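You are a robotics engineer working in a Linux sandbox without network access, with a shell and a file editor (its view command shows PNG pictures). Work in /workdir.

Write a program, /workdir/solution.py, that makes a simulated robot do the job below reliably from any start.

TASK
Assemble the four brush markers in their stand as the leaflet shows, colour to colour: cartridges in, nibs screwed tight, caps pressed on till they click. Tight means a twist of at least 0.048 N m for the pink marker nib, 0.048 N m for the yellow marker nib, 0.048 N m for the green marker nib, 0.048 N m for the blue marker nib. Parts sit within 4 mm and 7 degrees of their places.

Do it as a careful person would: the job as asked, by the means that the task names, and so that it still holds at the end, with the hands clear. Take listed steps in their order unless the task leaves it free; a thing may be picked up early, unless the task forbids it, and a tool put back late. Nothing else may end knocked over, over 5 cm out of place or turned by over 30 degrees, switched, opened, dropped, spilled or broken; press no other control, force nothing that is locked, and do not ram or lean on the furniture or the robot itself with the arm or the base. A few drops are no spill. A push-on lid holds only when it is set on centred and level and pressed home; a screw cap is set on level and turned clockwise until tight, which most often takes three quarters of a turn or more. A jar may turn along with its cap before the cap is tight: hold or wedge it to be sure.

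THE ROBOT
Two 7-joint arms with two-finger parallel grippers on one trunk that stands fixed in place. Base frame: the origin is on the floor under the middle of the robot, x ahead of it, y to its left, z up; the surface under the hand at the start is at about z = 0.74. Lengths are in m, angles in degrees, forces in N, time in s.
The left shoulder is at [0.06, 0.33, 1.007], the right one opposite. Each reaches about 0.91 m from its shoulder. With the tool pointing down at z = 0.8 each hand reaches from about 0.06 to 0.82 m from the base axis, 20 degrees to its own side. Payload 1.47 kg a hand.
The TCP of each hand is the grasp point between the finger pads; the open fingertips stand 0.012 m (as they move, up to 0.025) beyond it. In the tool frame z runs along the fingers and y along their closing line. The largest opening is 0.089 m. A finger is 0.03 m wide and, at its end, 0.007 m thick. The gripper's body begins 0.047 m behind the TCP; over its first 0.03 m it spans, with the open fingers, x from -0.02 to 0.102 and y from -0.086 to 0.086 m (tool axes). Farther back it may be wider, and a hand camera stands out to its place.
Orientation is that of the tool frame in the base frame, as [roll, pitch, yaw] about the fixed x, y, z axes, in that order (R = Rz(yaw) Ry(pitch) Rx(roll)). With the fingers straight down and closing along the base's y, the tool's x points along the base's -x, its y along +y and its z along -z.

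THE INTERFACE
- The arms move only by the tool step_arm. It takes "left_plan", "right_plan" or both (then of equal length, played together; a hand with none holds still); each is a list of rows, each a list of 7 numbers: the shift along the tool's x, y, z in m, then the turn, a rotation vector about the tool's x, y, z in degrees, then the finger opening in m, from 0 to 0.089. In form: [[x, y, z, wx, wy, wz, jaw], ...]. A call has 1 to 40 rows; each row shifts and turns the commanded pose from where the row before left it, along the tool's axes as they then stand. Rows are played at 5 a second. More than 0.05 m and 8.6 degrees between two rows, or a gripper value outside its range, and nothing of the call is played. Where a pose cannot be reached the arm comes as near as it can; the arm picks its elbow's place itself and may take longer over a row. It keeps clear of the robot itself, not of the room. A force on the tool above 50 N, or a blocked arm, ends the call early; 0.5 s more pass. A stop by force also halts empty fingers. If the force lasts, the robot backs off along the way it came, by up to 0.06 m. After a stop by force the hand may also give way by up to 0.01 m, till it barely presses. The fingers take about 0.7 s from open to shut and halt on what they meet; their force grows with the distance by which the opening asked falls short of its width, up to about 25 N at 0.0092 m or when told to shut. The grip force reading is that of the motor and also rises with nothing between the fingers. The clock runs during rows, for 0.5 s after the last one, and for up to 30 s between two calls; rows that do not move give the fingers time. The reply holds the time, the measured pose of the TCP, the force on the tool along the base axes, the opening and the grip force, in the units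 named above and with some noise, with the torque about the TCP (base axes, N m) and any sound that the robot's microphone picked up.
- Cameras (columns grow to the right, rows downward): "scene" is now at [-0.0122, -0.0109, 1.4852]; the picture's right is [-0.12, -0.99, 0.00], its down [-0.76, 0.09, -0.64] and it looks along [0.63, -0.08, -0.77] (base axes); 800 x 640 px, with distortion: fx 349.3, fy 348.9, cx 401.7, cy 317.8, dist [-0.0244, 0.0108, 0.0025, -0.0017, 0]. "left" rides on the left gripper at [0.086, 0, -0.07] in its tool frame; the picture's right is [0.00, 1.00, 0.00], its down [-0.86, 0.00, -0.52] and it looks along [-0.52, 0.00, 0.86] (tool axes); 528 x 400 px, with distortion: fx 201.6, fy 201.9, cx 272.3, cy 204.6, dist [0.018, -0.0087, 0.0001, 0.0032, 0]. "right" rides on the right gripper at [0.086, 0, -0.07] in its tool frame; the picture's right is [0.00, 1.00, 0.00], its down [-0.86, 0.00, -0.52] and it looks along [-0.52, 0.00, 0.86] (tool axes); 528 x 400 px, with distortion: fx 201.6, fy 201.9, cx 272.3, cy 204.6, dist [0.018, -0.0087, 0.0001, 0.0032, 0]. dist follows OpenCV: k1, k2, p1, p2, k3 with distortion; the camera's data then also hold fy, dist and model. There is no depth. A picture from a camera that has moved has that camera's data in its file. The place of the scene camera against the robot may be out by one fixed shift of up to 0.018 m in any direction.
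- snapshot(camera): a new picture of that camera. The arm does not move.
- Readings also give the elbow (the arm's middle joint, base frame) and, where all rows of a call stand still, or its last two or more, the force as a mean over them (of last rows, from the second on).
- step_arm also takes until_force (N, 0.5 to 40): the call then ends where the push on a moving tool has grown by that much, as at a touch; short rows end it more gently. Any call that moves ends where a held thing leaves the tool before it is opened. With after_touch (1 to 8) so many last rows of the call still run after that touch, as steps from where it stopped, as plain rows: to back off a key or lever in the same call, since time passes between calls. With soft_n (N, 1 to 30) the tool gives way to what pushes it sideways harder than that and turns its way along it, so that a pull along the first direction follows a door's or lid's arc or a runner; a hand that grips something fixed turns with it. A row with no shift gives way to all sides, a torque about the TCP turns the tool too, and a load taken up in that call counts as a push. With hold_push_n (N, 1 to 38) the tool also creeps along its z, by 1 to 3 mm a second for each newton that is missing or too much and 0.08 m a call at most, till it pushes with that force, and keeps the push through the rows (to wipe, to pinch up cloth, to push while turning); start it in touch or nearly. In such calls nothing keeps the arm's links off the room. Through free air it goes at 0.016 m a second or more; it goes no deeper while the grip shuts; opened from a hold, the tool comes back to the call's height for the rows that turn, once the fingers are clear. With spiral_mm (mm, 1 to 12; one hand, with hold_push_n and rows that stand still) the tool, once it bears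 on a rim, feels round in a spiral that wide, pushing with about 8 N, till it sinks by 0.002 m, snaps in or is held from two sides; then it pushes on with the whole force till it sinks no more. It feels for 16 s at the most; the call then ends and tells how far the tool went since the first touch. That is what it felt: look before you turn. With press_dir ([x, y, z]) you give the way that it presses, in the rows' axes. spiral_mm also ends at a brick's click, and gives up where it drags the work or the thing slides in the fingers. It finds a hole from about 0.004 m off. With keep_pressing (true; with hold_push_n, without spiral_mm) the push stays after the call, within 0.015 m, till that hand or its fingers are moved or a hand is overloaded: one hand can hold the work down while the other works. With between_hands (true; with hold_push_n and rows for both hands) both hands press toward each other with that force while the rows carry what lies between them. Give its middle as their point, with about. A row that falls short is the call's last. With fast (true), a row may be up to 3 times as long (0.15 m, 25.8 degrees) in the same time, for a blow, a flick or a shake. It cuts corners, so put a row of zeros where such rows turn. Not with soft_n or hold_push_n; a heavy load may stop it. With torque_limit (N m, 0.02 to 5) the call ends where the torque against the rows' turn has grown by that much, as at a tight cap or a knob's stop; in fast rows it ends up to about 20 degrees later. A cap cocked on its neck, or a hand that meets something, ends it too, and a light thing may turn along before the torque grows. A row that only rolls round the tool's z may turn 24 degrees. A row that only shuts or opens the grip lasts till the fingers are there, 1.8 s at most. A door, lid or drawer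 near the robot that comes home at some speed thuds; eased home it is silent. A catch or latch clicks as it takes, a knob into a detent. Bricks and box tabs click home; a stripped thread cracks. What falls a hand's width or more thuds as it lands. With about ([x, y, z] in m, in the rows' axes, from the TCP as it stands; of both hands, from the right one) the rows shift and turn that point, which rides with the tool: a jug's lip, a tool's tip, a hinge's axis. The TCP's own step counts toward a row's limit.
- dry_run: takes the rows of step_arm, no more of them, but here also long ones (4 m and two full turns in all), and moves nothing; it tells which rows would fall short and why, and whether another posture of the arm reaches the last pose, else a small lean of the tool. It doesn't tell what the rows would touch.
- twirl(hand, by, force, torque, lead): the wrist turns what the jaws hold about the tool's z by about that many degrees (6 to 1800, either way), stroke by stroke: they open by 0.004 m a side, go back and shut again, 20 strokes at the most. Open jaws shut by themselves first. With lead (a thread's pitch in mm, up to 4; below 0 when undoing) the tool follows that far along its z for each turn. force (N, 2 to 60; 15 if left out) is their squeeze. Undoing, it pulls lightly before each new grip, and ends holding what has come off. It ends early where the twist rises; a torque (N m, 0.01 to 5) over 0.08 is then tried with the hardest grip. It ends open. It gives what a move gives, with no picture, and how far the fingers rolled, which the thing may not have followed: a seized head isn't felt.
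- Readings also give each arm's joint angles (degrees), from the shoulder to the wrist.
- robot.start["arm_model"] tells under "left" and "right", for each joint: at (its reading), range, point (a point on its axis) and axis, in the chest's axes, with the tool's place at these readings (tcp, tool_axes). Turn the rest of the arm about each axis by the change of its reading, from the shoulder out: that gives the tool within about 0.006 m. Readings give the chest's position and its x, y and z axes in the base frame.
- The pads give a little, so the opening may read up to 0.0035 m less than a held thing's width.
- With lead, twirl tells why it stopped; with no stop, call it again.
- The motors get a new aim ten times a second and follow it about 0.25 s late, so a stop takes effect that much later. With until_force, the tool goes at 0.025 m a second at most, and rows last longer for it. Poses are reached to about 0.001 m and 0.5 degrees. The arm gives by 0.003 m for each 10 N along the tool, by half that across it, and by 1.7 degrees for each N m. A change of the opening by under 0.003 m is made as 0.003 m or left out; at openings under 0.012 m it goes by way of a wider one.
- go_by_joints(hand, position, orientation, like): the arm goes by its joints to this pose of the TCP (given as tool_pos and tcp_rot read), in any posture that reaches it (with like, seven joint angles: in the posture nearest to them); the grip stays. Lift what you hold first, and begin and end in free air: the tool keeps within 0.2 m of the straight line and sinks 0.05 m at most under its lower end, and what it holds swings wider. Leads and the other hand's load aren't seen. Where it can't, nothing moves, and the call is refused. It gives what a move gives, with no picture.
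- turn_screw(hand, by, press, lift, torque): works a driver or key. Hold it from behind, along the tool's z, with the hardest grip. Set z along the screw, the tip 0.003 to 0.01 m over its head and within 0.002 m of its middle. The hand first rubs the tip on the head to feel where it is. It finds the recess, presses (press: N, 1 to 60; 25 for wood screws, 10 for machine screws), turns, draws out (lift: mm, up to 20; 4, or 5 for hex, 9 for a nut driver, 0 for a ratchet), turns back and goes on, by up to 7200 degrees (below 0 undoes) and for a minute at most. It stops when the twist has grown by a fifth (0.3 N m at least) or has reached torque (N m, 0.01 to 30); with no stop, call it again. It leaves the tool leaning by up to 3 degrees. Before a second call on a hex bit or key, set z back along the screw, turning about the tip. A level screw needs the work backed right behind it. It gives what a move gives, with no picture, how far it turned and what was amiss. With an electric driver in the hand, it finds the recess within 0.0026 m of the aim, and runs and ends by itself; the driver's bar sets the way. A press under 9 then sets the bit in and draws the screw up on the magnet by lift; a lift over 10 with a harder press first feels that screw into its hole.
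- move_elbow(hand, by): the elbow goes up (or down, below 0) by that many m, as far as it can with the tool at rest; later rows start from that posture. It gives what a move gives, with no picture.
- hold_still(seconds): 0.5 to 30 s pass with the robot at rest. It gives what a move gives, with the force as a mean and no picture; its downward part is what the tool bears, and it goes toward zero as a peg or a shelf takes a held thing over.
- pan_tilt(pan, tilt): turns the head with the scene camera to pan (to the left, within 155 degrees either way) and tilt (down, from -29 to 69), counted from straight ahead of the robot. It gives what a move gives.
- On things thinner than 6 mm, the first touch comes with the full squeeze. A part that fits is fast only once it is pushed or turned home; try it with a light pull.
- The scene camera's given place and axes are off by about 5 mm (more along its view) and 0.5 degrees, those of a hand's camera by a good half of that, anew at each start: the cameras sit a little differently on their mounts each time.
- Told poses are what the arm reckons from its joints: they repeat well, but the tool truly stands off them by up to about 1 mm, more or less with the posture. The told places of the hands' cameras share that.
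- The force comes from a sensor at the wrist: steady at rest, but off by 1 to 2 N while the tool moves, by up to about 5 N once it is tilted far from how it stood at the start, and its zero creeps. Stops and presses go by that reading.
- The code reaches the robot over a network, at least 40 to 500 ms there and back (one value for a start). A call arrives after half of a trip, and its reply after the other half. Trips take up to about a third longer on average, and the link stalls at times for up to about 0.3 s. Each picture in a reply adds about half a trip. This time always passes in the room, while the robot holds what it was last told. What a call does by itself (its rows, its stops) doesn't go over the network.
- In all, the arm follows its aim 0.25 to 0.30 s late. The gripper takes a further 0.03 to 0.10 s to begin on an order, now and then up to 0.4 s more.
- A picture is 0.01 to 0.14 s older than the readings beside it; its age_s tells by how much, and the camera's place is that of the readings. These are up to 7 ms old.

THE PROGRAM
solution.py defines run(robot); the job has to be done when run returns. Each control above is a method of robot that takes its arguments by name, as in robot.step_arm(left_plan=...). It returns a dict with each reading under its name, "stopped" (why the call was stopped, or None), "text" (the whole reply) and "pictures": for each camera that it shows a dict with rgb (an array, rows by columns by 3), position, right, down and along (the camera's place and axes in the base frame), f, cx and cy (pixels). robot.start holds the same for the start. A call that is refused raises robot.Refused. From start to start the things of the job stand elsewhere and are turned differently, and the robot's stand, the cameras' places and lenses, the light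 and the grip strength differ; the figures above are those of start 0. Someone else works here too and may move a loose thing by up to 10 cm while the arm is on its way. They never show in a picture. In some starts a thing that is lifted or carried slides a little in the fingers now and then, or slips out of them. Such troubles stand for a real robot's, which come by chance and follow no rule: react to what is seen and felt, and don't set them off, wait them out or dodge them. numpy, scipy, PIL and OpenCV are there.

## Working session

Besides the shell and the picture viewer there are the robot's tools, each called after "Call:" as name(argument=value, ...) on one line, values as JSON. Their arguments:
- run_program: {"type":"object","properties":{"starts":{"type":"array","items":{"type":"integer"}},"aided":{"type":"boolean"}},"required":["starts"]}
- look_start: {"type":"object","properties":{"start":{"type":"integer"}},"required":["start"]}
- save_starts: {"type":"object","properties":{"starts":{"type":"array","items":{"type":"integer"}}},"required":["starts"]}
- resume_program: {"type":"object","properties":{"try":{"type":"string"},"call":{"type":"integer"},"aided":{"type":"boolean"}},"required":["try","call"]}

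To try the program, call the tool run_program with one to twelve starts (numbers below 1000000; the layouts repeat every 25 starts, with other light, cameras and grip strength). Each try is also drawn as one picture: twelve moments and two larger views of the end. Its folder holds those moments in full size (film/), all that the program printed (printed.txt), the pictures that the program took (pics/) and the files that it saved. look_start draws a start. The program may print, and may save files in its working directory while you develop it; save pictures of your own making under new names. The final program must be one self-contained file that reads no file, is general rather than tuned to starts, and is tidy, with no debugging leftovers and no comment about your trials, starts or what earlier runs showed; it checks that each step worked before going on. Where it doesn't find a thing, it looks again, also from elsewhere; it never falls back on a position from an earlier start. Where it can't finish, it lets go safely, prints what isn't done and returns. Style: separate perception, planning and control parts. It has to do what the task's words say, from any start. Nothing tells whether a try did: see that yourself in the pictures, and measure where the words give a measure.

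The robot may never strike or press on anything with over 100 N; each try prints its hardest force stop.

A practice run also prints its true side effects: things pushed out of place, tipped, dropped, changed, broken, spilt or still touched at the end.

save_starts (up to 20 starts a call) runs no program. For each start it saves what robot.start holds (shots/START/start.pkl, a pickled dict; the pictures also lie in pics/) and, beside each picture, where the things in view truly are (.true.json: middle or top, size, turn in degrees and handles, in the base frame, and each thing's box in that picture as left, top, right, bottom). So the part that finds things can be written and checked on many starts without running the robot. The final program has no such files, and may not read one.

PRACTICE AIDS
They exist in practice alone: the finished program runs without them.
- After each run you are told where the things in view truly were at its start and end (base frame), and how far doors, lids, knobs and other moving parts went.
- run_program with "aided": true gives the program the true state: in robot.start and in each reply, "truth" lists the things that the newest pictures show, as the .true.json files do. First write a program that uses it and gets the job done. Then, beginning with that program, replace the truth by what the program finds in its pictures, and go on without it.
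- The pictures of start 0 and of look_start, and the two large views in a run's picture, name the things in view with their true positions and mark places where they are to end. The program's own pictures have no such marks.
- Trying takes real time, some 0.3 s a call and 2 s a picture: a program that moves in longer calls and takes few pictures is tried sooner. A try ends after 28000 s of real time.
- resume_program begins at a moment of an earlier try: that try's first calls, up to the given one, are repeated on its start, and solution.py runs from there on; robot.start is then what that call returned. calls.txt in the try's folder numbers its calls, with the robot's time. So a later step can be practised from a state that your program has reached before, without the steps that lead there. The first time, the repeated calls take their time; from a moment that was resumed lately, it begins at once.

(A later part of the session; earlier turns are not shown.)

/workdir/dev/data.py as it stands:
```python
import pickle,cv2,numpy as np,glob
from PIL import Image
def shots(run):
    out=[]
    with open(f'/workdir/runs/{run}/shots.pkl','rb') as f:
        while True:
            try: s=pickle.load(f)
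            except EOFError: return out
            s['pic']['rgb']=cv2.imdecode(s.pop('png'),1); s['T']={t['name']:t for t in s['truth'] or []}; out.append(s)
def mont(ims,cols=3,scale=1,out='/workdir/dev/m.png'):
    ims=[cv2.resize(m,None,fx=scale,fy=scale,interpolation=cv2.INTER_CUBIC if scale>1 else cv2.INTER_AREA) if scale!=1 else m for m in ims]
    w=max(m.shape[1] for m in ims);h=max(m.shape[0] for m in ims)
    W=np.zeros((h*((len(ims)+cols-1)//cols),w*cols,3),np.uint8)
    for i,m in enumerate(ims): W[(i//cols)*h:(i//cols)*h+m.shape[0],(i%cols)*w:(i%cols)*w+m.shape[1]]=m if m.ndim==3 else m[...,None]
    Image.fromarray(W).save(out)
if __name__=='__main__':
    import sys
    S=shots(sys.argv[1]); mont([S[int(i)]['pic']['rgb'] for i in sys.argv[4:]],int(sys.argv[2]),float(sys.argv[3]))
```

```bash
cd /workdir; cat src/30_planning.py
```

```text
# =============================================================================
# Planning
# =============================================================================

FAR = 0.04               # clearances are not measured beyond this
AMPLE_CLEARANCE = 0.035  # routes keep this much room where they can
TRAVEL_CLEARANCE = 0.015
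LINK_SLACK = 0.01        # the links keep this much more room than the hand
BASELINE = 0.08          # between the two views of a look
RELEASE_GAP = 9 * MM     # the fingers open by this much to let go
LEG = 40                 # degrees of a joint in one move; the robot does not take longer ways straight
ELBOW_FOLD = 158         # folded farther, the arm comes too near to itself


class Chain:
    """Kinematics of one arm; every method works on many postures at once."""

    SEEDS = np.array([[0, 10, 0, 80, 0, 40, 0], [0, 30, 0, 110, 0, -40, 0],
                      [-20, 30, 30, 120, -110, 85, 0], [20, 30, -30, 120, 110, 85, 0],
                      [20, 30, 30, 120, -110, 85, 0], [-20, 30, -30, 120, 110, 85, 0]], float)

    def __init__(self, start, hand):
        model = start["arm_model"][hand]
        chest = make_pose(start["chest position"], np.array(start["chest axes"]).T)
        self.zero, self.range = np.array(model["at"]), np.array(model["range"])
        self.range[3, 1] = min(self.range[3, 1], ELBOW_FOLD)
        self.points = transform(chest, np.array(model["point"]))
        self.axes = unit(np.array(model["axis"]) @ chest[:3, :3].T)
        tool_axes = np.array(model["tool_axes"])
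        self.tool = chest @ make_pose(model["tcp"], frame(tool_axes[2], tool_axes[0]))
        self.skews = np.cross(np.eye(3), self.axes[:, None])
        self.shoulder = self.points[0]

    def forward(self, q):
        """The tool's pose, and a point on the axis of each joint with that axis."""
        angles = np.radians(np.atleast_2d(q) - self.zero)[:, :, None, None]
        turns = np.eye(3) + np.sin(angles) * self.skews + (1 - np.cos(angles)) * (self.skews @ self.skews)
        axes, offset = np.broadcast_to(np.eye(3), (len(turns), 3, 3)), 0.0
        points, directions = [], []
        for i in range(7):
            points.append(axes @ self.points[i] + offset)
            directions.append(axes @ self.axes[i])
            axes = axes @ turns[:, i]
            offset = points[i] - axes @ self.points[i]
        return make_pose(offset, axes) @ self.tool, np.stack(points, 1), np.stack(directions, 1)

    def refine(self, poses, q):
        """Postures near q that reach the poses, and whether they do.

        Six joints set the TCP and the direction of the fingers; the last one then sets the roll.
        """
        q = np.array(np.broadcast_to(q, (len(poses), 7)), float)
        low, high = self.range[:, 0] + 4, self.range[:, 1] - 4
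        active = np.arange(len(q))
        for _ in range(40):
            tool, points, axes = self.forward(q[active])
            goal = poses[active]
            error = np.concatenate([goal[:, :3, 3] - tool[:, :3, 3],
                                    0.2 * (goal[:, :3, 2] - tool[:, :3, 2])], axis=1)
            off = np.linalg.norm(error, axis=1) > 0.2 * MM
            active = active[off]
            if not len(active):
                break
            tool, points, axes = tool[off], points[off, :6], axes[off, :6]
            jacobian = np.concatenate([np.cross(axes, tool[:, None, :3, 3] - points),
                                       0.2 * np.cross(axes, tool[:, None, :3, 2])], axis=2)
            normal = jacobian @ jacobian.transpose(0, 2, 1) + 2e-4 * np.eye(6)
            step = np.degrees(np.linalg.solve(normal, jacobian @ error[off, :, None])[..., 0])
            step *= np.minimum(1, 20 / (np.abs(step).max(axis=1, keepdims=True) + 1e-9))
            q[active, :6] = np.clip(q[active, :6] + step, low[:6], high[:6])
        tool, _, axes = self.forward(q)
        have, want = tool[:, :3, 0], poses[:, :3, 0]
        roll = np.degrees(np.arctan2(dot(np.cross(have, want), axes[:, 6]), dot(have, want)))
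        q[:, 6] = (q[:, 6] + roll + 180) % 360 - 180
        reached = (q[:, 6] > low[6]) & (q[:, 6] < high[6])
        reached[active] = False
        return q, reached

    def postures(self, poses, current):
        """Postures from several seeds that reach the poses, with the index of the pose of each."""
        seeds = np.tile(np.vstack([self.SEEDS, current]), (len(poses), 1, 1))
        wrists = poses[:, :3, 3] - 0.25 * poses[:, :3, 2] - self.shoulder
        seeds[:, :-1, 0] += azimuth_of(wrists)[:, None] * self.axes[0, 2]
        index = np.repeat(np.arange(len(poses)), seeds.shape[1])
        q, reached = self.refine(poses[index], seeds.reshape(-1, 7))
        return q[reached], index[reached]

    def strain(self, q):
        """How unhandy postures are: near a joint's limit, stretched out or with the elbow low."""
        room = np.minimum(q - self.range[:, 0], self.range[:, 1] - q)
        _, points, _ = self.forward(q)
        stretch = np.linalg.norm(points[:, 4] - self.shoulder, axis=1)
        return (np.sum(np.clip(1 - room / 20, 0, 1) ** 2, axis=1) * 3 + np.clip((stretch - 0.60) / 0.03, 0, None) ** 2
                + np.clip((self.shoulder[2] + 0.1 - points[:, 3, 2]) / 0.1, 0, None) ** 2)

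    def links(self, q):
        """The tool's pose, and balls that cover the arm up to the hand: their centres and radii."""
        tool, points, axes = self.forward(q)
        shoulder, upper, elbow, wrist, flange = (points[:, i] for i in (0, 2, 3, 4, 6))
        bend = wrist + axes[:, 4] * dot(elbow - wrist, axes[:, 4])[:, None] * 0.75
        housing = flange - 0.1 * tool[:, :3, 2]
        spans = [(shoulder, upper, 0.075), (elbow, bend, 0.07), (bend, wrist, 0.055), (housing, flange, 0.047)]
        centres = [a + (b - a) * k for a, b, _ in spans for k in (0, 0.25, 0.5, 0.75, 1)] + [wrist]
        radii = [radius for _, _, radius in spans for _ in range(5)] + [0.065]
        return tool, np.stack(centres, axis=1), np.array(radii)

    def solids(self, q, jaw):
        tool, centres, radii = self.links(q)
        return [Ball(c, r) for c, r in zip(centres[0], radii)] + [b.placed(tool[0]) for b in hand_boxes(jaw)]


def clearance(solids, points, radii=0.0):
    """For each set of points (n, m, 3), the least distance of balls round them from the solids."""
    flat = points.reshape(-1, 3)
    radii = np.broadcast_to(radii, points.shape[:-1]).ravel()
    least = np.full(len(flat), FAR)
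    low, high, reach = flat.min(axis=0), flat.max(axis=0), radii.max() + FAR
    squares = dot(flat, flat)
    for solid in solids:
        centre, limit = solid.centre, solid.bound + reach
        if np.linalg.norm(centre - np.clip(centre, low, high)) < limit:
            near = np.flatnonzero(squares - 2 * flat @ centre < limit ** 2 - centre @ centre)
            least[near] = np.minimum(least[near], solid.distance(flat[near]) - radii[near])
    return least.reshape(points.shape[:-1]).min(axis=-1)


@functools.lru_cache(maxsize=64)
def hand_points(jaw, fine):
    """Points on the hand's surface; fine ones lie close enough to miss no stud or nib tip."""
    boxes = hand_boxes(jaw)
    spacings = [4 * MM] * 2 + [6 * MM] * 2 + [9 * MM] * 4 + [16 * MM] * 2 + [22 * MM] * 4
    return np.vstack([box.skin(spacing if fine else 28 * MM) for box, spacing in zip(boxes, spacings)])


def hand_clearance(solids, poses, jaw, fine=True):
    return clearance(solids, transform(poses, hand_points(round(jaw, 3), fine)))


def sweep_clearance(solids, starts, ends, jaw):
    """The hand's clearance on straight ways along which it does not turn."""
    ways = ends[:, :3, 3] - starts[:, :3, 3]
    shares = np.linspace(0, 1, int(np.linalg.norm(ways, axis=1).max() / (12 * MM)) + 2)
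    return np.min([hand_clearance(solids, shifted(starts, share * ways), jaw, fine=False) for share in shares], axis=0)


def load_clearance(solids, poses, load):
    """Clearance of a part that is given in the tool frame."""
    stations = np.linspace(0, load.kind.length, 7)
    return clearance(solids, transform(poses, load.at(stations)), load.kind.radius_at(stations))


def crosswise(load):
    """The tool's axis that runs across a load: the closing line, unless the load is held end to end."""
    return np.array([1, 0, 0] if load.handle == ENDS else [0, 1, 0])


def holding(load, part, across):
    """Tool poses that put a load, given in the tool frame, where a part is, for directions of that axis."""
    axes = frame(part.axis, across) @ frame(load.axis, crosswise(load)).T
    return make_pose(part.foot - axes @ load.foot, axes)


def holdings(load, part, spacing=10):
    """Such poses all round the part, beginning with that axis level, in which the fingers don't point up."""
    level = frame(part.axis, np.cross(part.axis, UP) if part.is_lying else [1, 0, 0])
    poses = holding(load, part, heading(np.arange(0, 360, spacing)) @ level.T)
    return poses[poses[:, 2, 2] < 0.05]


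def gripped(part, angle, station, overhang):
    """A part in the tool frame: at an angle to the fingers, which reach by the overhang beyond a station of it."""
    axis = np.array([np.sin(np.radians(angle)), 0, -np.cos(np.radians(angle))])
    return replace(part, foot=UP * (fingertip(part.width) - overhang) - axis * station, axis=axis)


def between_pads(part, tool):
    """A part in the tool frame after the fingers have shut on it and centred it."""
    load = part.placed(np.linalg.inv(tool))
    axis = unit(load.axis * ([0, 1, 0] if load.handle == ENDS else [1, 0, 1]))
    return replace(load, foot=load.middle * [1, 0, 1] - axis * load.kind.length / 2, axis=axis)


def contact_length(load):
    x, _, z = load.at(np.arange(MM / 2, load.kind.shank, MM)).T
    depth = fingertip(load.width) - z
    return np.sum((np.abs(x) < PAD_HALF_WIDTH - MM) & (depth > MM) & (depth < PAD_LENGTH - MM)) * MM


def grasps(part, angles):
    """Ways to hold a part by its shank, as (cost, load). The angles are given in order of preference."""
    radius, found = part.kind.radius, []
    overhangs = [(0.52 * radius, 0), (0.38 * radius, 0.7), (0.25 * radius, 1.8)] if part.is_lying else [(9 * MM, 0)]
    for (rank, angle), (overhang, cost) in itertools.product(enumerate(angles), overhangs):
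        for station in np.arange(0, part.kind.shank + 8 * MM, 4 * MM):
            load = gripped(part, angle, station, overhang)
            contact = contact_length(load)
            if contact > 9 * MM:
                off_pad = max(0.0, 12 * MM - station) + max(0.0, station - part.kind.shank + 6 * MM)
                found.append((0.3 * rank + cost + max(0.0, 26 * MM - contact) / (8 * MM) + off_pad / (20 * MM), load))
    return found


def makeshift_grasps(part):
    """Such ways that are just good enough to move a lying part aside: by its neck, or between its ends."""
    kind, found = part.kind, []
    if kind.handles > 1:
        station, by_neck = kind.shank + PAD_HALF_WIDTH + 2 * MM, replace(part, handle=1)
        found += [(cost, gripped(by_neck, 90, station, overhang)) for cost, overhang in ((4, 4.5 * MM), (5, 3 * MM))]
    for edge, axis in itertools.product((0, -1, 1), np.array([[0, 1, 0], [0, -1, 0]])):
        middle = np.array([edge * (PAD_HALF_WIDTH - kind.radius / 2), 0, fingertip(kind.length) - kind.radius / 2])
        found.append((5.5 + abs(edge), replace(part, foot=middle - axis * kind.length / 2, axis=axis, handle=ENDS)))
    return found


def lookouts(poses):
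    """From a load that hangs over its place: two poses, drawn back and to either side, that show the place.

    The more the hand is tilted, the more of the place the fingers would hide.
    """
    across, tilted = unit(poses[..., :3, 1] * [1, 1, 0]), 1 - poses[..., 2:3, 2] ** 2
    back = (30 + 60 * tilted) * MM * np.cross(across, UP)
    return [shifted(poses, side * (45 + 25 * tilted) * MM * across + back) for side in (-1, 1)]


def search_offsets(pose, spacing):
    """Level shifts by which to feel for an opening, the likeliest first.

    The fingers centre a part along their closing line, so it is less sure how it sits across that line.
    """
    closing = unit(pose[:3, 1] * [1, 1, 0])
    grid = np.array(list(itertools.product(range(-2, 3), range(-4, 5)))) * spacing
    doubt = np.linalg.norm(grid / MM / [3, 6], axis=1)
    return grid[np.argsort(doubt, kind="stable")][:np.sum(doubt < 1.01)] @ [closing, np.cross(closing, UP)]


def turned_about(poses, point, angle):
    """Poses turned about the upright line through a point."""
    return make_pose(point, turn(UP * angle)) @ make_pose(-point) @ poses


def tightness(room):
    """The cost of having only so much room round the hand; infinite where it is too little."""
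    return np.where(room > 1.5 * MM, 2.5 * np.clip(1 - room / (7 * MM), 0, 1) ** 2, np.inf)


def likely_places(world, kind, colour):
    """Where to look for a part, and whether it may stand there: its known place, then the patches of its colour."""
    def unlikeliness(place):
        wrong_board = world.has_sockets_at(place) != (kind in (BARREL, CARTRIDGE))
        return 0.3 * wrong_board + np.linalg.norm(place - world.last_seen.get((kind, colour), place))

    known = world.loose.get((kind, colour))
    places = sorted((spot.place for spot in world.spots if spot.colour == colour), key=unlikeliness)
    places = [(place, world.level_at(place) > STUD_BOARD_TOP + MM) for place in places]
    return [(known.middle, not known.is_lying), *places] if known else places


@dataclass(eq=False)
class Reach:
    """A way for the arm to work at a pose: it travels to a posture above it and sinks from there."""
    pose: np.ndarray
    posture: np.ndarray
    rise: float
    above: np.ndarray
    cost: float
    load: Part = None           # what the fingers hold at the pose, in the tool frame
    jaw: float = JAW_OPEN       # their opening as they come down round it
    stroke: float = 0.0         # how far the hand can turn it, either way from the pose


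class Planner:
    """Plans for one arm in the world as it is known, with the other arm at rest."""

    def __init__(self, chain, posture, world, other_arm, failed_picks=(), refused=()):
        self.chain, self.posture, self.world = chain, posture, world
        self.failed_picks, self.refused = failed_picks, refused
        self.ground, self.things = world.ground(), world.things() + other_arm
        self.solids = self.ground + self.things

    # --- Postures and routes

    def arm_clearance(self, q, jaw, load=None):
        tool, centres, radii = self.chain.links(q)
        room = np.minimum(clearance(self.solids, centres[:, 2:], radii[2:]),
                          hand_clearance(self.solids, tool, jaw, fine=False))
        return room if load is None else np.minimum(room, load_clearance(self.solids, tool, load))

    def best_reach(self, poses, costs, rise=0.0, others=(), origin=None):
        """The cheapest way to one of the poses that also reaches it risen, and its like in each of the others."""
        origin = self.posture if origin is None else origin
        usable = np.flatnonzero(np.isfinite(costs))
        if not len(usable):
            return None
        q, index = self.chain.postures(poses[usable], origin)
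        if not len(q):
            return None
        index = usable[index]
        strain, room, good = np.zeros(len(q)), np.full(len(q), FAR), np.ones(len(q), bool)
        for goals in (poses, *others, shifted(poses, rise * UP)):
            there, reached = self.chain.refine(goals[index], q)
            way = np.linalg.inv(poses[index]) @ goals[index]
            turned = np.degrees(Rotation.from_matrix(way[:, :3, :3]).magnitude())
            allowed = 12 + 400 * np.linalg.norm(way[:, :3, 3], axis=1) + 1.3 * turned     # degrees for any joint
            good &= reached & (np.abs(there - q).max(axis=1) < allowed)
            _, centres, radii = self.chain.links(there)
            room = np.minimum(room, clearance(self.solids, centres[:, 2:], radii[2:]))
            strain = np.maximum(strain, self.chain.strain(there))
        total = costs[index] + strain + np.linalg.norm(there - origin, axis=1) / 200
        total += 2 * np.clip(1 - room / 0.025, 0, 1)
        total += sum(10.0 * (np.abs(there - posture).max(axis=1) < 20) for posture in self.refused)
        total[~good | (room < LINK_SLACK)] = np.inf
        best = np.argmin(total)
        return Reach(poses[index[best]], q[best], rise, there[best], total[best]) if np.isfinite(total[best]) else None

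    def way_is_free(self, start, end, jaw, load, ends, room):
        """Whether the straight way between two postures leaves so much room, or less near the ends of the route.

        A load also has to keep near the line between those ends.
        """
        steps = int(np.abs(end - start).max() / 2.5) + 2
        q = start + np.linspace(0, 1, steps)[:, None] * (end - start)
        places = self.chain.forward(q)[0][:, :3, 3]
        if load is not None:
            line = (ends[1] - ends[0])[:2]
            along = np.clip((places - ends[0])[:, :2] @ line / (line @ line + 1e-9), 0, 1)
            if np.linalg.norm((places - ends[0])[:, :2] - np.outer(along, line), axis=1).max() > 0.1:
                return False
        from_ends = np.linalg.norm(places[:, None] - ends, axis=2).min(axis=1)
        needed = np.minimum(room, 3 * MM + 0.3 * from_ends)
        return all(np.all(self.arm_clearance(q[k::3], jaw, load) > needed[k::3]) for k in range(min(3, steps)))

    def route(self, goal, jaw, load=None):
        """Postures that lead to the goal posture by short straight legs, or None."""
        places = self.chain.forward([self.posture, goal])[0][:, :3, 3]

        @functools.cache
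        def raised(share, rise, inward):
            """A posture on the way that has the tool over the straight line, raised and drawn in."""
            q = self.posture + share * (goal - self.posture)
            tool = self.chain.forward(q)[0]
            place = places[0] + share * (places[1] - places[0])
            tool[0, :3, 3] = place + rise * UP + inward * unit(self.chain.shoulder - place)
            q_new, reached = self.chain.refine(tool, q)
            return q_new[0] if reached[0] and abs(q_new[0, 6] - q[6]) < 90 else None

        detours = itertools.product(([0.5], [0.15, 0.85], [0, 0.5, 1], [0, 0.25, 0.5, 0.75, 1]),
                                    (0.03, 0.07, 0.12, 0.18), (0, 0.05, 0.09))
        for room, (shares, *lift) in itertools.product((AMPLE_CLEARANCE, TRAVEL_CLEARANCE), [([],), *detours]):
            stops = [raised(share, *lift) for share in shares]
            ways = list(itertools.pairwise([self.posture, *stops, goal]))
            if all(q is not None for q in stops) and all(self.way_is_free(*w, jaw, load, places, room) for w in ways):
                return [q for a, b in ways for q in np.linspace(a, b, int(np.abs(b - a).max() / LEG) + 2)[1:]]
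        return None

    # --- Work

    def park(self, side):
        poses = make_pose([0.33, 0.52 * side, 1.03], leaning(side * np.array([20.0]), np.array([10.0])))
        return self.best_reach(poses, np.zeros(1))

    def look(self, target, distance, slant, azimuth):
        """A reach for the first of two views of a target; the second lies a baseline along the tool's y."""
        grids = np.meshgrid([0, -25, 25, -60, 60, -95, 95], [0, -15, 15, 30], [0, 0.04])
        turns, leans, backs = (grid.ravel() for grid in grids)
        axes = leaning(azimuth + turns, slant + 14 + leans)
        sights = np.outer(distance + backs, unit([-0.25, 0, 1])) + [0, BASELINE / 2, 0]
        firsts = make_pose(target - np.einsum("nij,nj->ni", axes, CAMERA_POSE[:3, 3] + sights), axes)
        seconds = shifted(firsts, BASELINE * axes[:, :, 1])
        room = sweep_clearance(self.solids, firsts, seconds, JAW_OPEN)
        costs = np.abs(turns) / 40 + np.abs(leans) / 10 + backs / 0.04
        return self.best_reach(firsts, np.where(room > TRAVEL_CLEARANCE + 3 * MM, costs, np.inf), others=[seconds])

    def picking(self, part, load):
        """A reach that brings the open fingers round a loose part so that they take it as that load."""
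        poses = holdings(load, part, 15)
        poses = poses[hand_clearance(self.ground, poses, load.width, fine=False) > 0.8 * MM]
        if not len(poses):
            return None
        jaws = np.minimum(load.width + np.array([14, 10, 7]) * MM, JAW_OPEN)
        costs = np.array([tightness(hand_clearance(self.things, poses, jaw))
                          + np.where(hand_clearance(self.ground, poses, jaw) > 1.2 * MM, 0, np.inf) for jaw in jaws])
        rise = 0.07 if part.is_lying else 0.1
        reach = self.best_reach(poses, costs.min(axis=0) + 3 * np.abs(poses[:, 2, 1]) + self.regret(poses), rise)
        if reach is None:
            return None
        chosen = np.argmin(np.abs(poses - reach.pose).sum(axis=(1, 2)))
        return replace(reach, load=load, jaw=jaws[np.argmin(costs[:, chosen])])

    def regret(self, poses):
        """The cost of poses for being like ones at which a pick has failed."""
        return sum(2.0 * ((np.linalg.norm(poses[:, :3, 3] - failed[:3, 3], axis=1) < 5 * MM)
                          & (np.abs(poses[:, :3, :3] - failed[:3, :3]).max(axis=(1, 2)) < 0.15))
                   for failed in self.failed_picks)

    def release_costs(self, poses, load):
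        jaws = load.width + np.array([0, RELEASE_GAP])
        return tightness(np.minimum(*(hand_clearance(self.solids, poses, jaw) for jaw in jaws)))

    def placing(self, load, step, origin=None):
        """A reach that brings a load to where the step ends, from a height at which the hand can look aside."""
        foot = self.world.stand.hole(load.colour) + UP * (step.end - HOLE_DEPTH)
        poses = holdings(load, replace(load, foot=foot, axis=UP))
        poses = poses[dot(poses[:, :3, 2], foot - self.chain.shoulder) > -0.05]
        if not len(poses):
            return None
        rise = max([step.mouth] + [marker.kind.length for marker in self.world.markers()]) + 22 * MM - step.end
        asides = lookouts(shifted(poses, UP * rise))
        costs = self.release_costs(poses, load)
        costs[sweep_clearance(self.solids, *asides, load.width) < 6 * MM] = np.inf
        reach = self.best_reach(poses, costs, rise, asides, origin)
        return reach and replace(reach, load=load)

    def free_patches(self, kind):
        """Points on level ground, the roomiest first, that are handy for the arm and leave room for a part."""
        world = self.world
        corners = np.vstack([thing.solid().skin(1.0) for thing in (world.stand, *world.boards)])
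        low, high = corners.min(axis=0) + 0.04, corners.max(axis=0) - 0.04
        points = np.array([(x, y, world.level_at([x, y, 0])) for x in np.arange(low[0], high[0], 0.02)
                           for y in np.arange(low[1], high[1], 0.02)])
        points = points[np.abs(np.linalg.norm((points - self.chain.shoulder)[:, :2], axis=1) - 0.5) < 0.17]
        rim = circle(kind.length / 2 + 10 * MM, count=8)
        points = points[[all(abs(world.level_at(p) - point[2]) < MM for p in point + rim) for point in points]]
        points = points[points[:, 2] < STUD_BOARD_TOP + MM]
        if not len(points):
            return points
        return points[np.argsort(-clearance(self.things, points[:, None] + rim + UP * kind.radius), kind="stable")]

    def laying(self, load, origin=None):
        """A reach that lays or stands a load on a free patch of the ground."""
        kind, poses = load.kind, []
        for point in self.free_patches(kind)[:60]:
            lying = [replace(load, foot=point + UP * kind.radius - axis * kind.length / 2, axis=axis)
                     for axis in heading(azimuth_of(point - self.chain.shoulder) + np.array([0, -50, 50, -100, 100]))]
            for part in (*lying, replace(load, foot=point, axis=UP)):
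                if clearance(self.things, part.at(np.linspace(0, kind.length, 5))[None], kind.radius)[0] > 12 * MM:
                    poses += list(holdings(load, part, 180 if part.is_lying else 90))
        poses = np.reshape(poses, (-1, 4, 4))
        if len(poses):
            poses = poses[hand_clearance(self.ground, shifted(poses, 3 * MM * UP), load.width, fine=False) > 0][:120]
        if not len(poses):
            return None
        costs = tightness(hand_clearance(self.things, poses, load.width + RELEASE_GAP))
        reach = self.best_reach(poses, costs + 2.0 * (poses[:, 2, :3] @ load.axis > 0.9), 0.07, origin=origin)
        return reach and replace(reach, load=load)

    def transfer(self, part, ways, putting):
        """The best pick of a part in one of some ways after which putting(load, origin) finds a way on; or None."""
        best, least = None, np.inf
        for cost, load in sorted(ways, key=lambda way: way[0]):
            if cost + 1.5 >= least:
                break
            pick = self.picking(part, load)
            put = pick and cost + pick.cost < least and putting(load, pick.above)
            if put and cost + pick.cost + put.cost < least:
                least = cost + pick.cost + put.cost
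                best = replace(pick, cost=least)
        return best

    def fetching(self, part, step):
        angles = (82, 74, 88, 66, 58, 50) if part.is_lying else (10, 20, 0, 70, 30, 60, 40, 50)
        return self.transfer(part, grasps(part, angles), lambda load, origin: self.placing(load, step, origin))

    def clearing(self, part):
        """The best pick of a part that is only to be laid down elsewhere."""
        if part.is_lying:
            ways = grasps(part, (90, 105, 75, -90, 120, 60, -105, -75, 135, 45)) + makeshift_grasps(part)
        else:
            ways = grasps(part, (45, 55) if part.tilt < 90 else (135, 125))
        return self.transfer(part, ways, self.laying)

    def steadying(self, marker):
        """A reach that takes a marker's barrel from the side, just above the stand."""
        options = []
        for cost, angle in enumerate((85, 78)):
            load = gripped(marker, angle, 45 * MM, 7 * MM)
            poses = holdings(load, marker)
            poses = poses[dot(poses[:, :3, 2], marker.foot - self.chain.shoulder) > 0]
            jaw = 2 * marker.kind.radius + 14 * MM
            reach = self.best_reach(poses, cost + tightness(hand_clearance(self.solids, poses, jaw)), 0.125)
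            options += [replace(reach, load=load, jaw=jaw)] if reach else []
        return min(options, key=lambda reach: reach.cost, default=None)

    def screwing(self, nib):
        """A reach that takes a nib from above in the middle of a stroke; the hand leans where it must."""
        best, jaw = None, 2 * NIB.radius + RELEASE_GAP
        ways = itertools.product((0, 12, 24, 36), (72, 48, 30))
        for cost, angle, stroke in sorted((angle / 12 + (72 - stroke) / 20, angle, stroke) for angle, stroke in ways):
            if best and best.cost < cost + 1:
                break
            load = gripped(nib, angle, 14 * MM + PAD_HALF_WIDTH * np.sin(np.radians(angle)), 9 * MM)
            poses = holdings(load, nib, 6)
            room = hand_clearance(self.solids, shifted(poses, -5.5 * MM * UP), jaw)
            room = ndimage.minimum_filter1d(room, stroke // 3 + 1, mode="wrap")[::3]
            ends = [turned_about(poses[::3], nib.foot, side * stroke) for side in (-1, 1)]
            reach = self.best_reach(poses[::3], cost + tightness(room), 0.075, ends)
            if reach and (best is None or reach.cost < best.cost):
                best = replace(reach, load=load, jaw=jaw, stroke=stroke)
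        return best

    def pressing(self, marker):
        """A reach that sets the shut fingertips on top of a marker; the hand leans where it must."""
        top = marker.at(marker.kind.length)
        tilts, azimuths = (grid.ravel() for grid in np.meshgrid([0, 8, 16, 24], np.arange(0, 360, 20)))
        axes = leaning(azimuths, tilts)
        poses = make_pose(top - axes[:, :, 2] * fingertip(0.0) + UP * np.sin(np.radians(tilts))[:, None] * 9 * MM, axes)
        room = hand_clearance(self.solids, shifted(poses, 8 * MM * UP), 0.0)
        reach = self.best_reach(poses, tilts / 4 + tightness(room), 0.05)
        return reach and replace(reach, jaw=0.0)
```

```bash
cd /workdir; cat src/40_control.py; cat dev/t_reg.py dev/sub.py dev/build.py
```

```text
# =============================================================================
# Control
# =============================================================================

TOUCH = 3.0                 # newtons that count as having met something
CLEAR_HEIGHT = 0.915        # a little above a finished marker in the stand
STRAY = 12                  # degrees by which a joint may be off its route
SIDE_STIFFNESS = 6700.0     # newtons per metre by which the arm gives across the tool


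class Rig:
    """The robot with its latest readings."""

    def __init__(self, robot):
        self.robot, self.readings = robot, robot.start
        self.clicks = 0     # how many the microphone has picked up

    def call(self, control, **arguments):
        try:
            self.readings = getattr(self.robot, control)(**arguments)
        except self.robot.Refused as refusal:
            raise Setback(f"{control} was refused: {refusal}") from refusal
        sounds = self.readings["text"].partition("heard")[2]
        self.clicks += "snap" in sounds or "click" in sounds
        return self.readings

    def picture(self, camera):
        return self.robot.snapshot(camera=camera)["pictures"][camera]


class Arm:
    """Moves of one arm and its hand, and the pictures of its camera."""

    def __init__(self, rig, hand):
        self.rig, self.hand = rig, hand
        self.chain = Chain(rig.robot.start, hand)
        self.jaw = JAW_OPEN
        self.sent = None    # the pose to which rows last sent the hand
        self.load = None    # the loose part in the fingers, in the tool frame
        self.parked = False
        self.refused = []   # postures to which the arm did not get
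        self.mount = self.gains = None

    def reading(self, name):
        return np.array(self.rig.readings[f"{self.hand}_{name}"])

    @property
    def pose(self):
        axes = Rotation.from_euler("xyz", self.reading("tcp_rot"), degrees=True).as_matrix()
        return make_pose(self.reading("tool_pos"), axes)

    @property
    def posture(self):
        return self.reading("joint angles")

    @property
    def width(self):
        return float(self.reading("width"))

    def twist(self, point):
        """The torque on the hand about the upright line through a point."""
        return (self.reading("ft_torque") + np.cross(self.pose[:3, 3] - point, self.reading("ft_force")))[2]

    # --- Moves

    def checked(self, reply, may_stop):
        """Whether a move was stopped. A lost load, or a stop that wasn't asked for, is a setback."""
        if self.load and self.width < self.load.width / 2:
            lost, self.load = self.load, None
            raise Setback(f"the {lost} slipped out of the fingers")
        if reply["stopped"] and not may_stop:
            raise Setback(f"the {self.hand} arm was stopped: {reply['stopped']}")
        return bool(reply["stopped"])

    def follow(self, poses, rest=0, chained=False, **options):
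        """Go through poses, one a row, and rest for some rows; tells whether a limit in the options ended it.

        The way counts from where the hand is, which makes up for what the last move fell short by. A chained
        way counts from where the hand was sent, so that it does not strain ever harder at something fixed.
        """
        steps = np.linalg.inv([self.sent if chained else self.pose, *poses][:-1]) @ poses if len(poses) else []
        rows = [[*step[:3, 3], *Rotation.from_matrix(step[:3, :3]).as_rotvec(degrees=True)] for step in steps]
        plan = [[float(x) for x in (*row, self.jaw)] for row in rows + [[0] * 6] * rest]
        for first in range(0, len(plan), 40):
            reply = self.rig.call("step_arm", **{f"{self.hand}_plan": plan[first:first + 40]}, **options)
            if self.checked(reply, "until_force" in options or "torque_limit" in options):
                self.sent = self.pose
                return True
        self.sent = poses[-1] if len(poses) else self.sent
        return False

    def move_to(self, pose, speed=0.15, **options):
        """Go straight to a pose; tells whether a limit in the options ended the move."""
        now = self.pose
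        shift = pose[:3, 3] - now[:3, 3]
        rotation = Rotation.from_matrix(pose[:3, :3] @ now[:3, :3].T).as_rotvec(degrees=True)
        count = int(max(np.linalg.norm(shift) / (speed / 5), np.linalg.norm(rotation) / 7)) + 1
        shares = np.arange(1, count + 1)[:, None] / count
        return self.follow(make_pose(now[:3, 3] + shares * shift, turn(shares * rotation) @ now[:3, :3]), **options)

    def rest(self):
        self.follow([], rest=2)

    def set_jaw(self, jaw):
        self.jaw = jaw
        self.follow([], rest=1)

    def rise_to(self, height, speed=0.12):
        pose = self.pose
        if pose[2, 3] < height:
            self.move_to(shifted(pose, UP * (height - pose[2, 3])), speed)

    def rise_clear(self, extra=0.0):
        """Go straight up until the hand and its load are above all that may stand on the table."""
        pose = self.pose
        lowest = transform(pose, hand_points(round(self.width, 3), False))[:, 2].min()
        if self.load:
            lowest = min(lowest, self.load.placed(pose).lowest)
        self.rise_to(pose[2, 3] + CLEAR_HEIGHT + extra - lowest)

    def sink(self, pose, stops=(), force=TOUCH):
        """Come down to a pose, halting at some heights above it to get back on line; tells whether it met something."""
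        for height in (*stops, 0.0):
            goal, free = shifted(pose, UP * height), self.reading("ft_force")[2]
            if goal[2, 3] < self.pose[2, 3] + MM and self.move_to(goal, speed=0.025, until_force=force):
                stopped_at = self.pose[2, 3]
                if (self.move_to(goal, speed=0.01, until_force=force) or self.pose[2, 3] > stopped_at
                        or self.reading("ft_force")[2] - free > force / 2):
                    return True
        if np.linalg.norm(self.pose[:3, 3] - pose[:3, 3]) > 4 * MM:
            raise Setback(f"the {self.hand} arm does not reach its aim")
        return False

    def go_along(self, route):
        """Go through postures, unless the robot strays from one on the way; tells whether it came to the end."""
        self.parked = False
        for posture in route[:-1]:
            self.go_by_joints(posture)
            if np.abs(self.posture - posture).max() > STRAY:
                return False
        self.go_by_joints(route[-1])
        return True

    def go_by_joints(self, goal, splits=2):
        """One leg of a route, or two halves of it where the robot will not do it at once.

        Asked for a posture with the wrist under the tool, the robot swings into another one; such a leg goes by rows.
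        """
        tools, points, _ = self.chain.forward(np.linspace(self.posture, goal, 11)[1:])
        if points[-1, 4, 2] < tools[-1, 2, 3] - 15 * MM:
            self.follow(tools, fast=True)
            return
        angles = Rotation.from_matrix(tools[-1, :3, :3]).as_euler("xyz", degrees=True)
        try:
            reply = self.rig.call("go_by_joints", hand=self.hand, position=tools[-1, :3, 3].tolist(),
                                  orientation=angles.tolist(), like=goal.tolist())
        except Setback:
            if not splits:
                raise
            self.go_by_joints((self.posture + goal) / 2, splits - 1)
            self.go_by_joints(goal, splits - 1)
        else:
            self.checked(reply, may_stop=False)

    # --- The fingers

    def grip(self, width):
        """Shut the fingers on something round, and give way to it if they came down off its middle."""
        self.rest()
        free = self.reading("ft_force")
        self.set_jaw(0.0)
        for _ in range(3):
            self.rest()
            closing = self.pose[:3, 1]
            push = (self.reading("ft_force") - free) @ closing
            if abs(push) < 1.5:
                break
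            self.move_to(shifted(self.pose, closing * np.clip(push / SIDE_STIFFNESS, -2 * MM, 2 * MM)))
        if abs(self.width - width) > 4 * MM:
            raise Setback(f"the fingers shut to {self.width / MM:.0f} mm on a part of {width / MM:.0f} mm")

    def let_go(self):
        self.load = None
        self.set_jaw(min(JAW_OPEN, self.width + RELEASE_GAP))

    # --- The camera

    def picture(self):
        """A picture taken at rest, with the pose of the tool."""
        self.rest()
        return self.rig.picture(self.hand), self.pose

    def view(self, picture, tool):
        """A picture's view of the room, without the hand and its load."""
        view = hand_view(picture, tool, self.mount, self.gains, self.width)
        if self.load:
            view.clear[part_mask(view, self.load.placed(tool), 3)] = 0
        return view

    def check_load(self, pictures):
        """Make sure that the load still lies in the fingers as it was taken."""
        slid = measure_slide([View(picture, self.mount, self.gains) for picture, _ in pictures], self.load)
        if slid:
            self.load = slid
            raise Slide(f"the {slid} has slid in the fingers")
"""note_parts new against old on recorded looks; note_strays on recorded inspections."""
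from rv import *
import sol_old as O, sys, time, collections
C=collections.Counter()
def old(s,s2,place):
    V=[O.hand_view(x['pic'],tool(x),x['mount'],x['gains'],width(x)) for x in (s,s2)]
    KO={k.name:k for k in O.KINDS}
    w=O.World(); w.stand=O.Stand(*s['stand']); w.boards=[O.Board(*b) for b in s['boards']]; w.leaflet=s['leaflet'] and O.Box(*s['leaflet']); w.progress=dict(s['progress'])
    w.loose={(KO[e[0]],e[1]):O.Part(KO[e[0]],*e[1:]) for e in s['loose']}
    return O.note_parts(V,place,w)
for run in sys.argv[2:]:
    S=shots(run); i=0
    while i<len(S)-1:
        s=S[i]
        if not (s['tag']==sys.argv[1] and S[i+1]['tag']==s['tag'] and S[i+1]['cam']==s['cam']!='scene'): i+=1; continue
        V=[wview(s),wview(S[i+1])]; w=world(s)
        if s['tag']=='inspect':
            if i+2<len(S): w.progress=dict(S[i+2]['progress'])
            w.loose={}; t=time.process_time(); note_strays(V,w); C['n']+=1; C['t']+=time.process_time()-t
            for p in w.loose.values():
                T=s['T'].get(tname(p.kind,p.colour)); e=T and np.linalg.norm(p.middle-T['centre'])*1000
                if not e or e>3: print(run,i,'FALSE',p,round(p.tilt),p.middle*1000,e); C['false']+=1
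                else: C['true']+=1
        else:
            o=(V[0].origin+V[1].origin)/2; d=tool(s)[:3,:3]@unit([-.25,0,1]); place=o+d*(o[2]-.765)/-d[2]
            new={str(p):p for p in note_parts(V,place,w)}; ol={str(p):p for p in old(s,S[i+1],place)}
            for k in set(new)|set(ol):
                p=new.get(k) or ol[k]; T=s['T'].get(tname(K[p.kind.name],p.colour))
                e=[round(np.linalg.norm(x[k].middle-T['centre'])*1000,1) if k in x and T else (k in x or None) for x in (ol,new)]
                C['n']+=1
                if (e[0] is None)!=(e[1] is None) or abs(e[0]-e[1])>.5: print(run,i,k,'old,new',e); C['diff']+=1
        i+=2
print(C)
def sub(p,*pairs):
    p='/workdir/src/'+{'m':'10_model.py','v':'20_perception.py','p':'30_planning.py','c':'40_control.py','j':'50_job.py','r':'../dev/rec.py'}[p]
    s=open(p).read()
    for a,b in zip(pairs[::2],pairs[1::2]):
        assert s.count(a)==1,(p,a,s.count(a))
        s=s.replace(a,b)
    open(p,'w').write(s)
def between(p,a,b,new):
    p='/workdir/src/'+{'m':'10_model.py','v':'20_perception.py','p':'30_planning.py','c':'40_control.py','j':'50_job.py','r':'../dev/rec.py'}[p]
    s=open(p).read(); assert s.count(a)==1,(a,s.count(a)); i=s.index(a); k=s.index(b,i+1) if b else len(s)
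    open(p,'w').write(s[:i]+new+s[k:])
import sys,glob
src='\n\n'.join(open(f).read() for f in sorted(glob.glob('/workdir/src/*.py')))
open('/workdir/dev/sol.py','w').write(src)
for h in sys.argv[1:]: src+='\n\n'+open(h).read()
open('/workdir/solution.py','w').write(src)
compile(src,'solution.py','exec')
```

```bash
cd /workdir; cat dev/rv.py; grep -n "Setback\|INJECT\|inject" runs/032_start334/log.txt | head -30; cat runs/032_start334/printed.txt | head -30
```

```text
"""Replay helpers for recorded runs."""
import sys; sys.path.insert(0,'/workdir/dev')
from data import *
from sol import *
np.set_printoptions(precision=2, suppress=True, linewidth=200)
K={k.name:k for k in KINDS}
def dec(e): return e and Part(K[e[0]],e[1],e[2],e[3])
def tool(s):
    h=s['cam']; st=s['state']
    return make_pose(st[h+'_tool_pos'],Rotation.from_euler('xyz',st[h+'_tcp_rot'],degrees=True).as_matrix())
def width(s): return s['state'][s['cam']+'_width']
def wview(s,mask_load=True):
    v=hand_view(s['pic'],tool(s),s['mount'],s['gains'],width(s))
    if s['load'] and mask_load: v.clear[part_mask(v,dec(s['load']).placed(tool(s)),3)]=0
    return v
def tview(s): return View(s['pic'],s['mount'],s['gains'])
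def world(s):
    w=World(); w.stand=s['stand'] and Stand(*s['stand']); w.boards=[Board(*b) for b in s['boards']]
    w.leaflet=s['leaflet'] and Leaflet(s['leaflet'][0]@np.linalg.inv(Leaflet(np.eye(4)).solid().pose)); w.progress=dict(s['progress'])
    w.loose={(p.kind,p.colour):p for p in map(dec,s['loose'])}; return w
def tname(kind,c): return f"{c} {'ink' if kind is CARTRIDGE else 'marker'} {kind.name}"
def crop(v,parts,c,R=45,K=5,cols=((255,255,255),(255,0,0),(0,255,255))):
    u=v.project(np.array(c)); x0,y0=int(u[0]-R),int(u[1]-R)
    M=np.float32([[K,0,-K*x0+(K-1)/2],[0,K,-K*y0+(K-1)/2]])
    im=cv2.warpAffine(np.clip(v.rgb,0,255).astype(np.uint8),M,(2*R*K,2*R*K),flags=cv2.INTER_CUBIC)
    for p,col in zip(parts,list(cols)*9):
        for w in v.project(outline(v,[c for c,_,_ in slices_of(p)],3)[0]): cv2.circle(im,tuple((M@[*w,1]).round().astype(int)),1,col,-1)
    return im
114:INJECT barrel in the stand yellow drop
117:PRINT Setback at 'barrel in the stand', yellow: the yellow barrel slipped out of the fingers.
137:PRINT Setback at 'barrel in the stand', yellow: go_by_joints was refused: it found no way there; nothing moved.
179:PRINT Setback at 'barrel in the stand', yellow: the yellow barrel is no longer where it was.
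340:PRINT Setback at 'barrel in the stand', yellow: the yellow barrel is no longer where it was.
383:PRINT Setback at 'barrel in the stand', yellow: the yellow barrel is no longer where it was.
427:PRINT Setback at 'barrel in the stand', yellow: the yellow barrel is no longer where it was.
469:PRINT Setback at 'barrel in the stand', yellow: the yellow barrel is no longer where it was.
692:INJECT nib set on pink drop
695:PRINT Setback at 'nib set on', pink: the pink nib slipped out of the fingers.
763:PRINT Setback at 'nib set on', pink: the pink nib has slid in the fingers.
1040:INJECT nib screwed tight pink abort
1041:PRINT Setback at 'nib screwed tight', pink: injected.
11 Not done: yellow: barrel in the stand; yellow: cartridge in; yellow: nib set on; yellow: nib screwed
```

```bash
cd /workdir; cat dev/rec.py; cat dev/inject.py
```

```text
# ---- development hooks ----
import pickle, time, builtins, traceback
np.set_printoptions(precision=2, suppress=True, linewidth=200)
LOG = open('log.txt', 'w')
def log(*a): builtins.print(*a, file=LOG, flush=True)
class Abort(Exception): pass
NPRINT = [0]; LIMIT = 7
def print(*a):
    log('PRINT', *a); builtins.print(*[str(x)[:110] for x in a]); NPRINT[0] += 1
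    if NPRINT[0] == LIMIT: raise Abort()
NSHOT = [0]; TRUTH = {}; TAG = ['']; NCALL = [0]; JOB = []
def _picture(self, camera):
    r = self.robot.snapshot(camera=camera); NCALL[0] += 1
    pic = r['pictures'][camera]
    for t in r.get('truth') or []: TRUTH[t['name']] = t
    j = JOB[0]; arm = [a for a in j.arms if a.hand == camera]
    enc = lambda p: p and (p.kind.name, p.colour, p.foot, p.axis)
    shot = dict(cam=camera, tag=TAG[0], pic={k: v for k, v in pic.items() if k != 'rgb'}, truth=r.get('truth'),
                png=cv2.imencode('.png', pic['rgb'])[1], state={k: v for k, v in self.readings.items() if k not in ('pictures', 'truth', 'arm_model')},
                mount=arm and arm[0].mount, gains=arm and arm[0].gains, load=arm and enc(arm[0].load), progress=dict(j.world.progress),
                stand=j.world.stand and (j.world.stand.pose, j.world.stand.order), loose=[enc(p) for p in j.world.loose.values()],
                boards=[(b.pose, b.studded) for b in j.world.boards], leaflet=j.world.leaflet and (j.world.leaflet.solid().pose, 2 * j.world.leaflet.solid().half))
    log('   shot', NSHOT[0], camera, TAG[0]); NSHOT[0] += 1
    with open('shots.pkl', 'ab') as f: pickle.dump(shot, f)
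    return pic
Rig.picture = _picture
_call = Rig.call
def _logged(self, control, **kw):
    NCALL[0] += 1
    try: r = _call(self, control, **kw)
    except Setback as e:
        log('   REFUSED', control, str(e)[:200]); raise
    h = kw.get('hand') or ('left' if 'left_plan' in kw else 'right')
    extra = [x for x in r['text'].split('\n') if not x.startswith(('left_', 'right_', 'chest', 'head', 'time_s', 'left joints', 'right joints', 'stopped in', 'truth')) and x]
    plan = kw.get(h + '_plan', [])
    st = (r['stopped'] or '').replace('the force on the tool changed by as much as was asked; the commanded pose now lies on th', 'TOUCH;')
    log(f"  #{NCALL[0]} {r['time_s']:6.1f} {control[:2]} {h[0]} n{len(plan)}" + ('f' if 'until_force' in kw else '') + ('t' if 'torque_limit' in kw else ''), np.array(r[h + '_tool_pos']) * 1000, 'q', np.round(r[h + '_joint angles']).astype(int), 'F', r[h + '_ft_force'], 'T', r[h + '_ft_torque'], 'w', r[h + '_width'],
        ('dq %.0f' % np.abs(np.array(kw['like']) - r[h + '_joint angles']).max()) if 'like' in kw else '', st[:45] if 'TOUCH' in st else st[:160], ' '.join(extra)[:160])
    return r
Rig.call = _logged
def tname(p): return f"{p.colour} {'ink' if p.kind is CARTRIDGE else 'marker'} {p.kind.name}"
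def terr(p):
    t = TRUTH.get(tname(p)); return 'err %s' % ((p.middle - t['centre']) / MM).round(1) if t else ''
def show(x):
    if isinstance(x, Part): return f"<{x} {(x.middle / MM).round(1)} tilt {x.tilt:.1f} az {azimuth_of(x.axis):.0f} {terr(x) if x.middle[2] > .5 else ''}>"
    if isinstance(x, Reach): return f"<reach cost {x.cost:.1f} tilt {angle_between(x.pose[:3, 2], -UP):.0f} xaz {azimuth_of(x.pose[:3, 0]):.0f} jaw {x.jaw / MM:.0f} q {x.posture.round().astype(int)} " + (f"th {angle_between(x.load.axis, -UP):.0f} contact {contact_length(x.load) / MM:.0f} foot {(x.load.foot / MM).round()}" if x.load else '') + (f" stroke {x.stroke}" if x.stroke else '') + '>'
    if isinstance(x, Stand): return f"<stand {x.pose[:3, 3] / MM} {azimuth_of(x.pose[:3, 0]):.1f} {TRUTH.get('marker stand', {}).get('centre')}>"
    if isinstance(x, Sighting): return f"{show(x.part)} q {x.quality:.2f} seen {x.seen:.2f} gain {x.gain:.0f}"
    if isinstance(x, (list, tuple)): return '[' + ', '.join(show(y) for y in x) + ']'
    if isinstance(x, np.ndarray): return str((x / MM).round(1)) if x.shape == (3,) else ''
    if isinstance(x, (Step, Kind)): return x.name
    if isinstance(x, Arm): return x.hand
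    return str(x) if isinstance(x, (str, int, float, type(None))) else ''
def traced(owner, name, enter=False):
    f = getattr(owner, name) if owner else globals()[name]
    def g(*a, **k):
        if enter: log('>', name, *[show(x) for x in a if not isinstance(x, Reach)]); TAG[0] = name
        t = time.process_time(); r = f(*a, **k)
        if not enter: log('=', name, show(r), '%.1fs' % (time.process_time() - t))
        return r
    setattr(owner, name, g) if owner else globals().__setitem__(name, g)
for n in ('survey', 'inspect', 'look_for', 'pick', 'lay_down', 'make_handy', 'add_part', 'tighten', 'take_aim', 'screw', 'withdraw', 'calibrate', 'press_home', 'press', 'look_round'): traced(Job, n, True)
for n in ('fetching', 'clearing', 'steadying', 'screwing', 'pressing'): traced(Planner, n)
for n in ('measure_stand', 'note_parts', 'measure_again', 'measure_aim', 'measure_nib', 'steps_seen'): traced(None, n)
_cl = Arm.check_load
def _check_load(self, pictures):
    t = TRUTH.get(tname(self.load)); p = self.load.placed(self.pose)
    if t: log('= load err(tool)', ((p.middle - t['centre']) @ self.pose[:3, :3] / MM).round(1), 'tilt %.0f' % p.tilt, 'true', t.get('tilt'))
    _cl(self, pictures)
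Arm.check_load = _check_load
_init = Job.__init__
def _job(self, robot):
    _init(self, robot); JOB.append(self)
    if 'arm_model' in robot.start: pickle.dump({k: v for k, v in robot.start.items() if k != 'pictures'}, open('start.pkl', 'wb'))
Job.__init__ = _job
_run = run
def run(robot):
    try: _run(robot)
    except Abort: pass
    except Exception: log(traceback.format_exc()); builtins.print(traceback.format_exc()[-400:])
# ---- development: fault injection ----
LIMIT = 30
def print(*a):
    log('PRINT', *a); NPRINT[0] += 1
    if a[0].startswith(('All four', 'Not done', 'While')): builtins.print(NPRINT[0], a[0][:100])
    if NPRINT[0] == LIMIT: raise Abort()
FAULT = {}; RNG = []
_init2 = Job.__init__
def _job2(self, robot):
    _init2(self, robot)
    rng = np.random.default_rng(int(robot.start['pictures']['scene']['rgb'].sum()) % 100003); RNG.append(rng)
    for step in (SET_BARREL, SET_CARTRIDGE, SET_NIB, SET_CAP):
        FAULT[step, COLOURS[rng.integers(4)]] = str(rng.choice(['drop', 'drop', 'abort', 'aim'] + ['nopress'] * (step is SET_CAP)))
    if rng.random() < 0.4: FAULT[TIGHTEN, COLOURS[rng.integers(4)]] = 'abort'
    log('FAULTS', [(s.name, c, f) for (s, c), f in FAULT.items()])
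Job.__init__ = _job2
NOW = {}
_work = Job.work
def _work2(self, step, colour):
    NOW.clear(); NOW.update(f=FAULT.get((step, colour)), key=(step, colour), n=0)
    return _work(self, step, colour)
Job.work = _work2
def spent():
    log('INJECT', NOW['key'][0].name, NOW['key'][1], NOW['f']); FAULT.pop(NOW['key'], None); NOW['f'] = None
_ta = Job.take_aim
def _take_aim(self, arm, step):
    if NOW['f'] == 'drop': NOW['n'] = int(RNG[0].integers(1, 8))
    reach, aim = _ta(self, arm, step)
    if NOW['f'] == 'aim':
        spent(); aim = aim + heading(np.float64(RNG[0].uniform(0, 360))) * 3.5 * MM
    return reach, aim
Job.take_aim = _take_aim
_ck = Arm.checked
def _checked(self, reply, may_stop):
    if NOW.get('f') == 'drop' and NOW['n'] and self.load:
        NOW['n'] -= 1
        if not NOW['n']:
            spent()
            for jaw in (self.width + 0.012, 0.0): reply = self.rig.call('step_arm', **{self.hand + '_plan': [[0] * 6 + [jaw]]})
    return _ck(self, reply, may_stop)
Arm.checked = _checked
_sink = Arm.sink
def _sink2(self, pose, stops=(), force=TOUCH):
    if force == 4.0 and NOW['f'] in ('abort', 'nopress'):
        _sink(self, shifted(pose, UP * 16 * MM), stops[:1])
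        if NOW['f'] == 'nopress':
            return True
        NOW['n'] += 1
        if NOW['n'] == 2: spent()
        raise Setback('injected')
    return _sink(self, pose, stops, force)
Arm.sink = _sink2
_press = Job.press
def _press2(self, arm, colour, clicks, forces):
    if NOW['f'] == 'nopress':
        spent(); forces = ()
    return _press(self, arm, colour, clicks, forces)
Job.press = _press2
_tw = Arm.twist
def _twist(self, point):
    if NOW['f'] == 'abort':
        NOW['n'] += 1
        if NOW['n'] == 8:
            spent(); raise Setback('injected')
    return _tw(self, point)
Arm.twist = _twist
```

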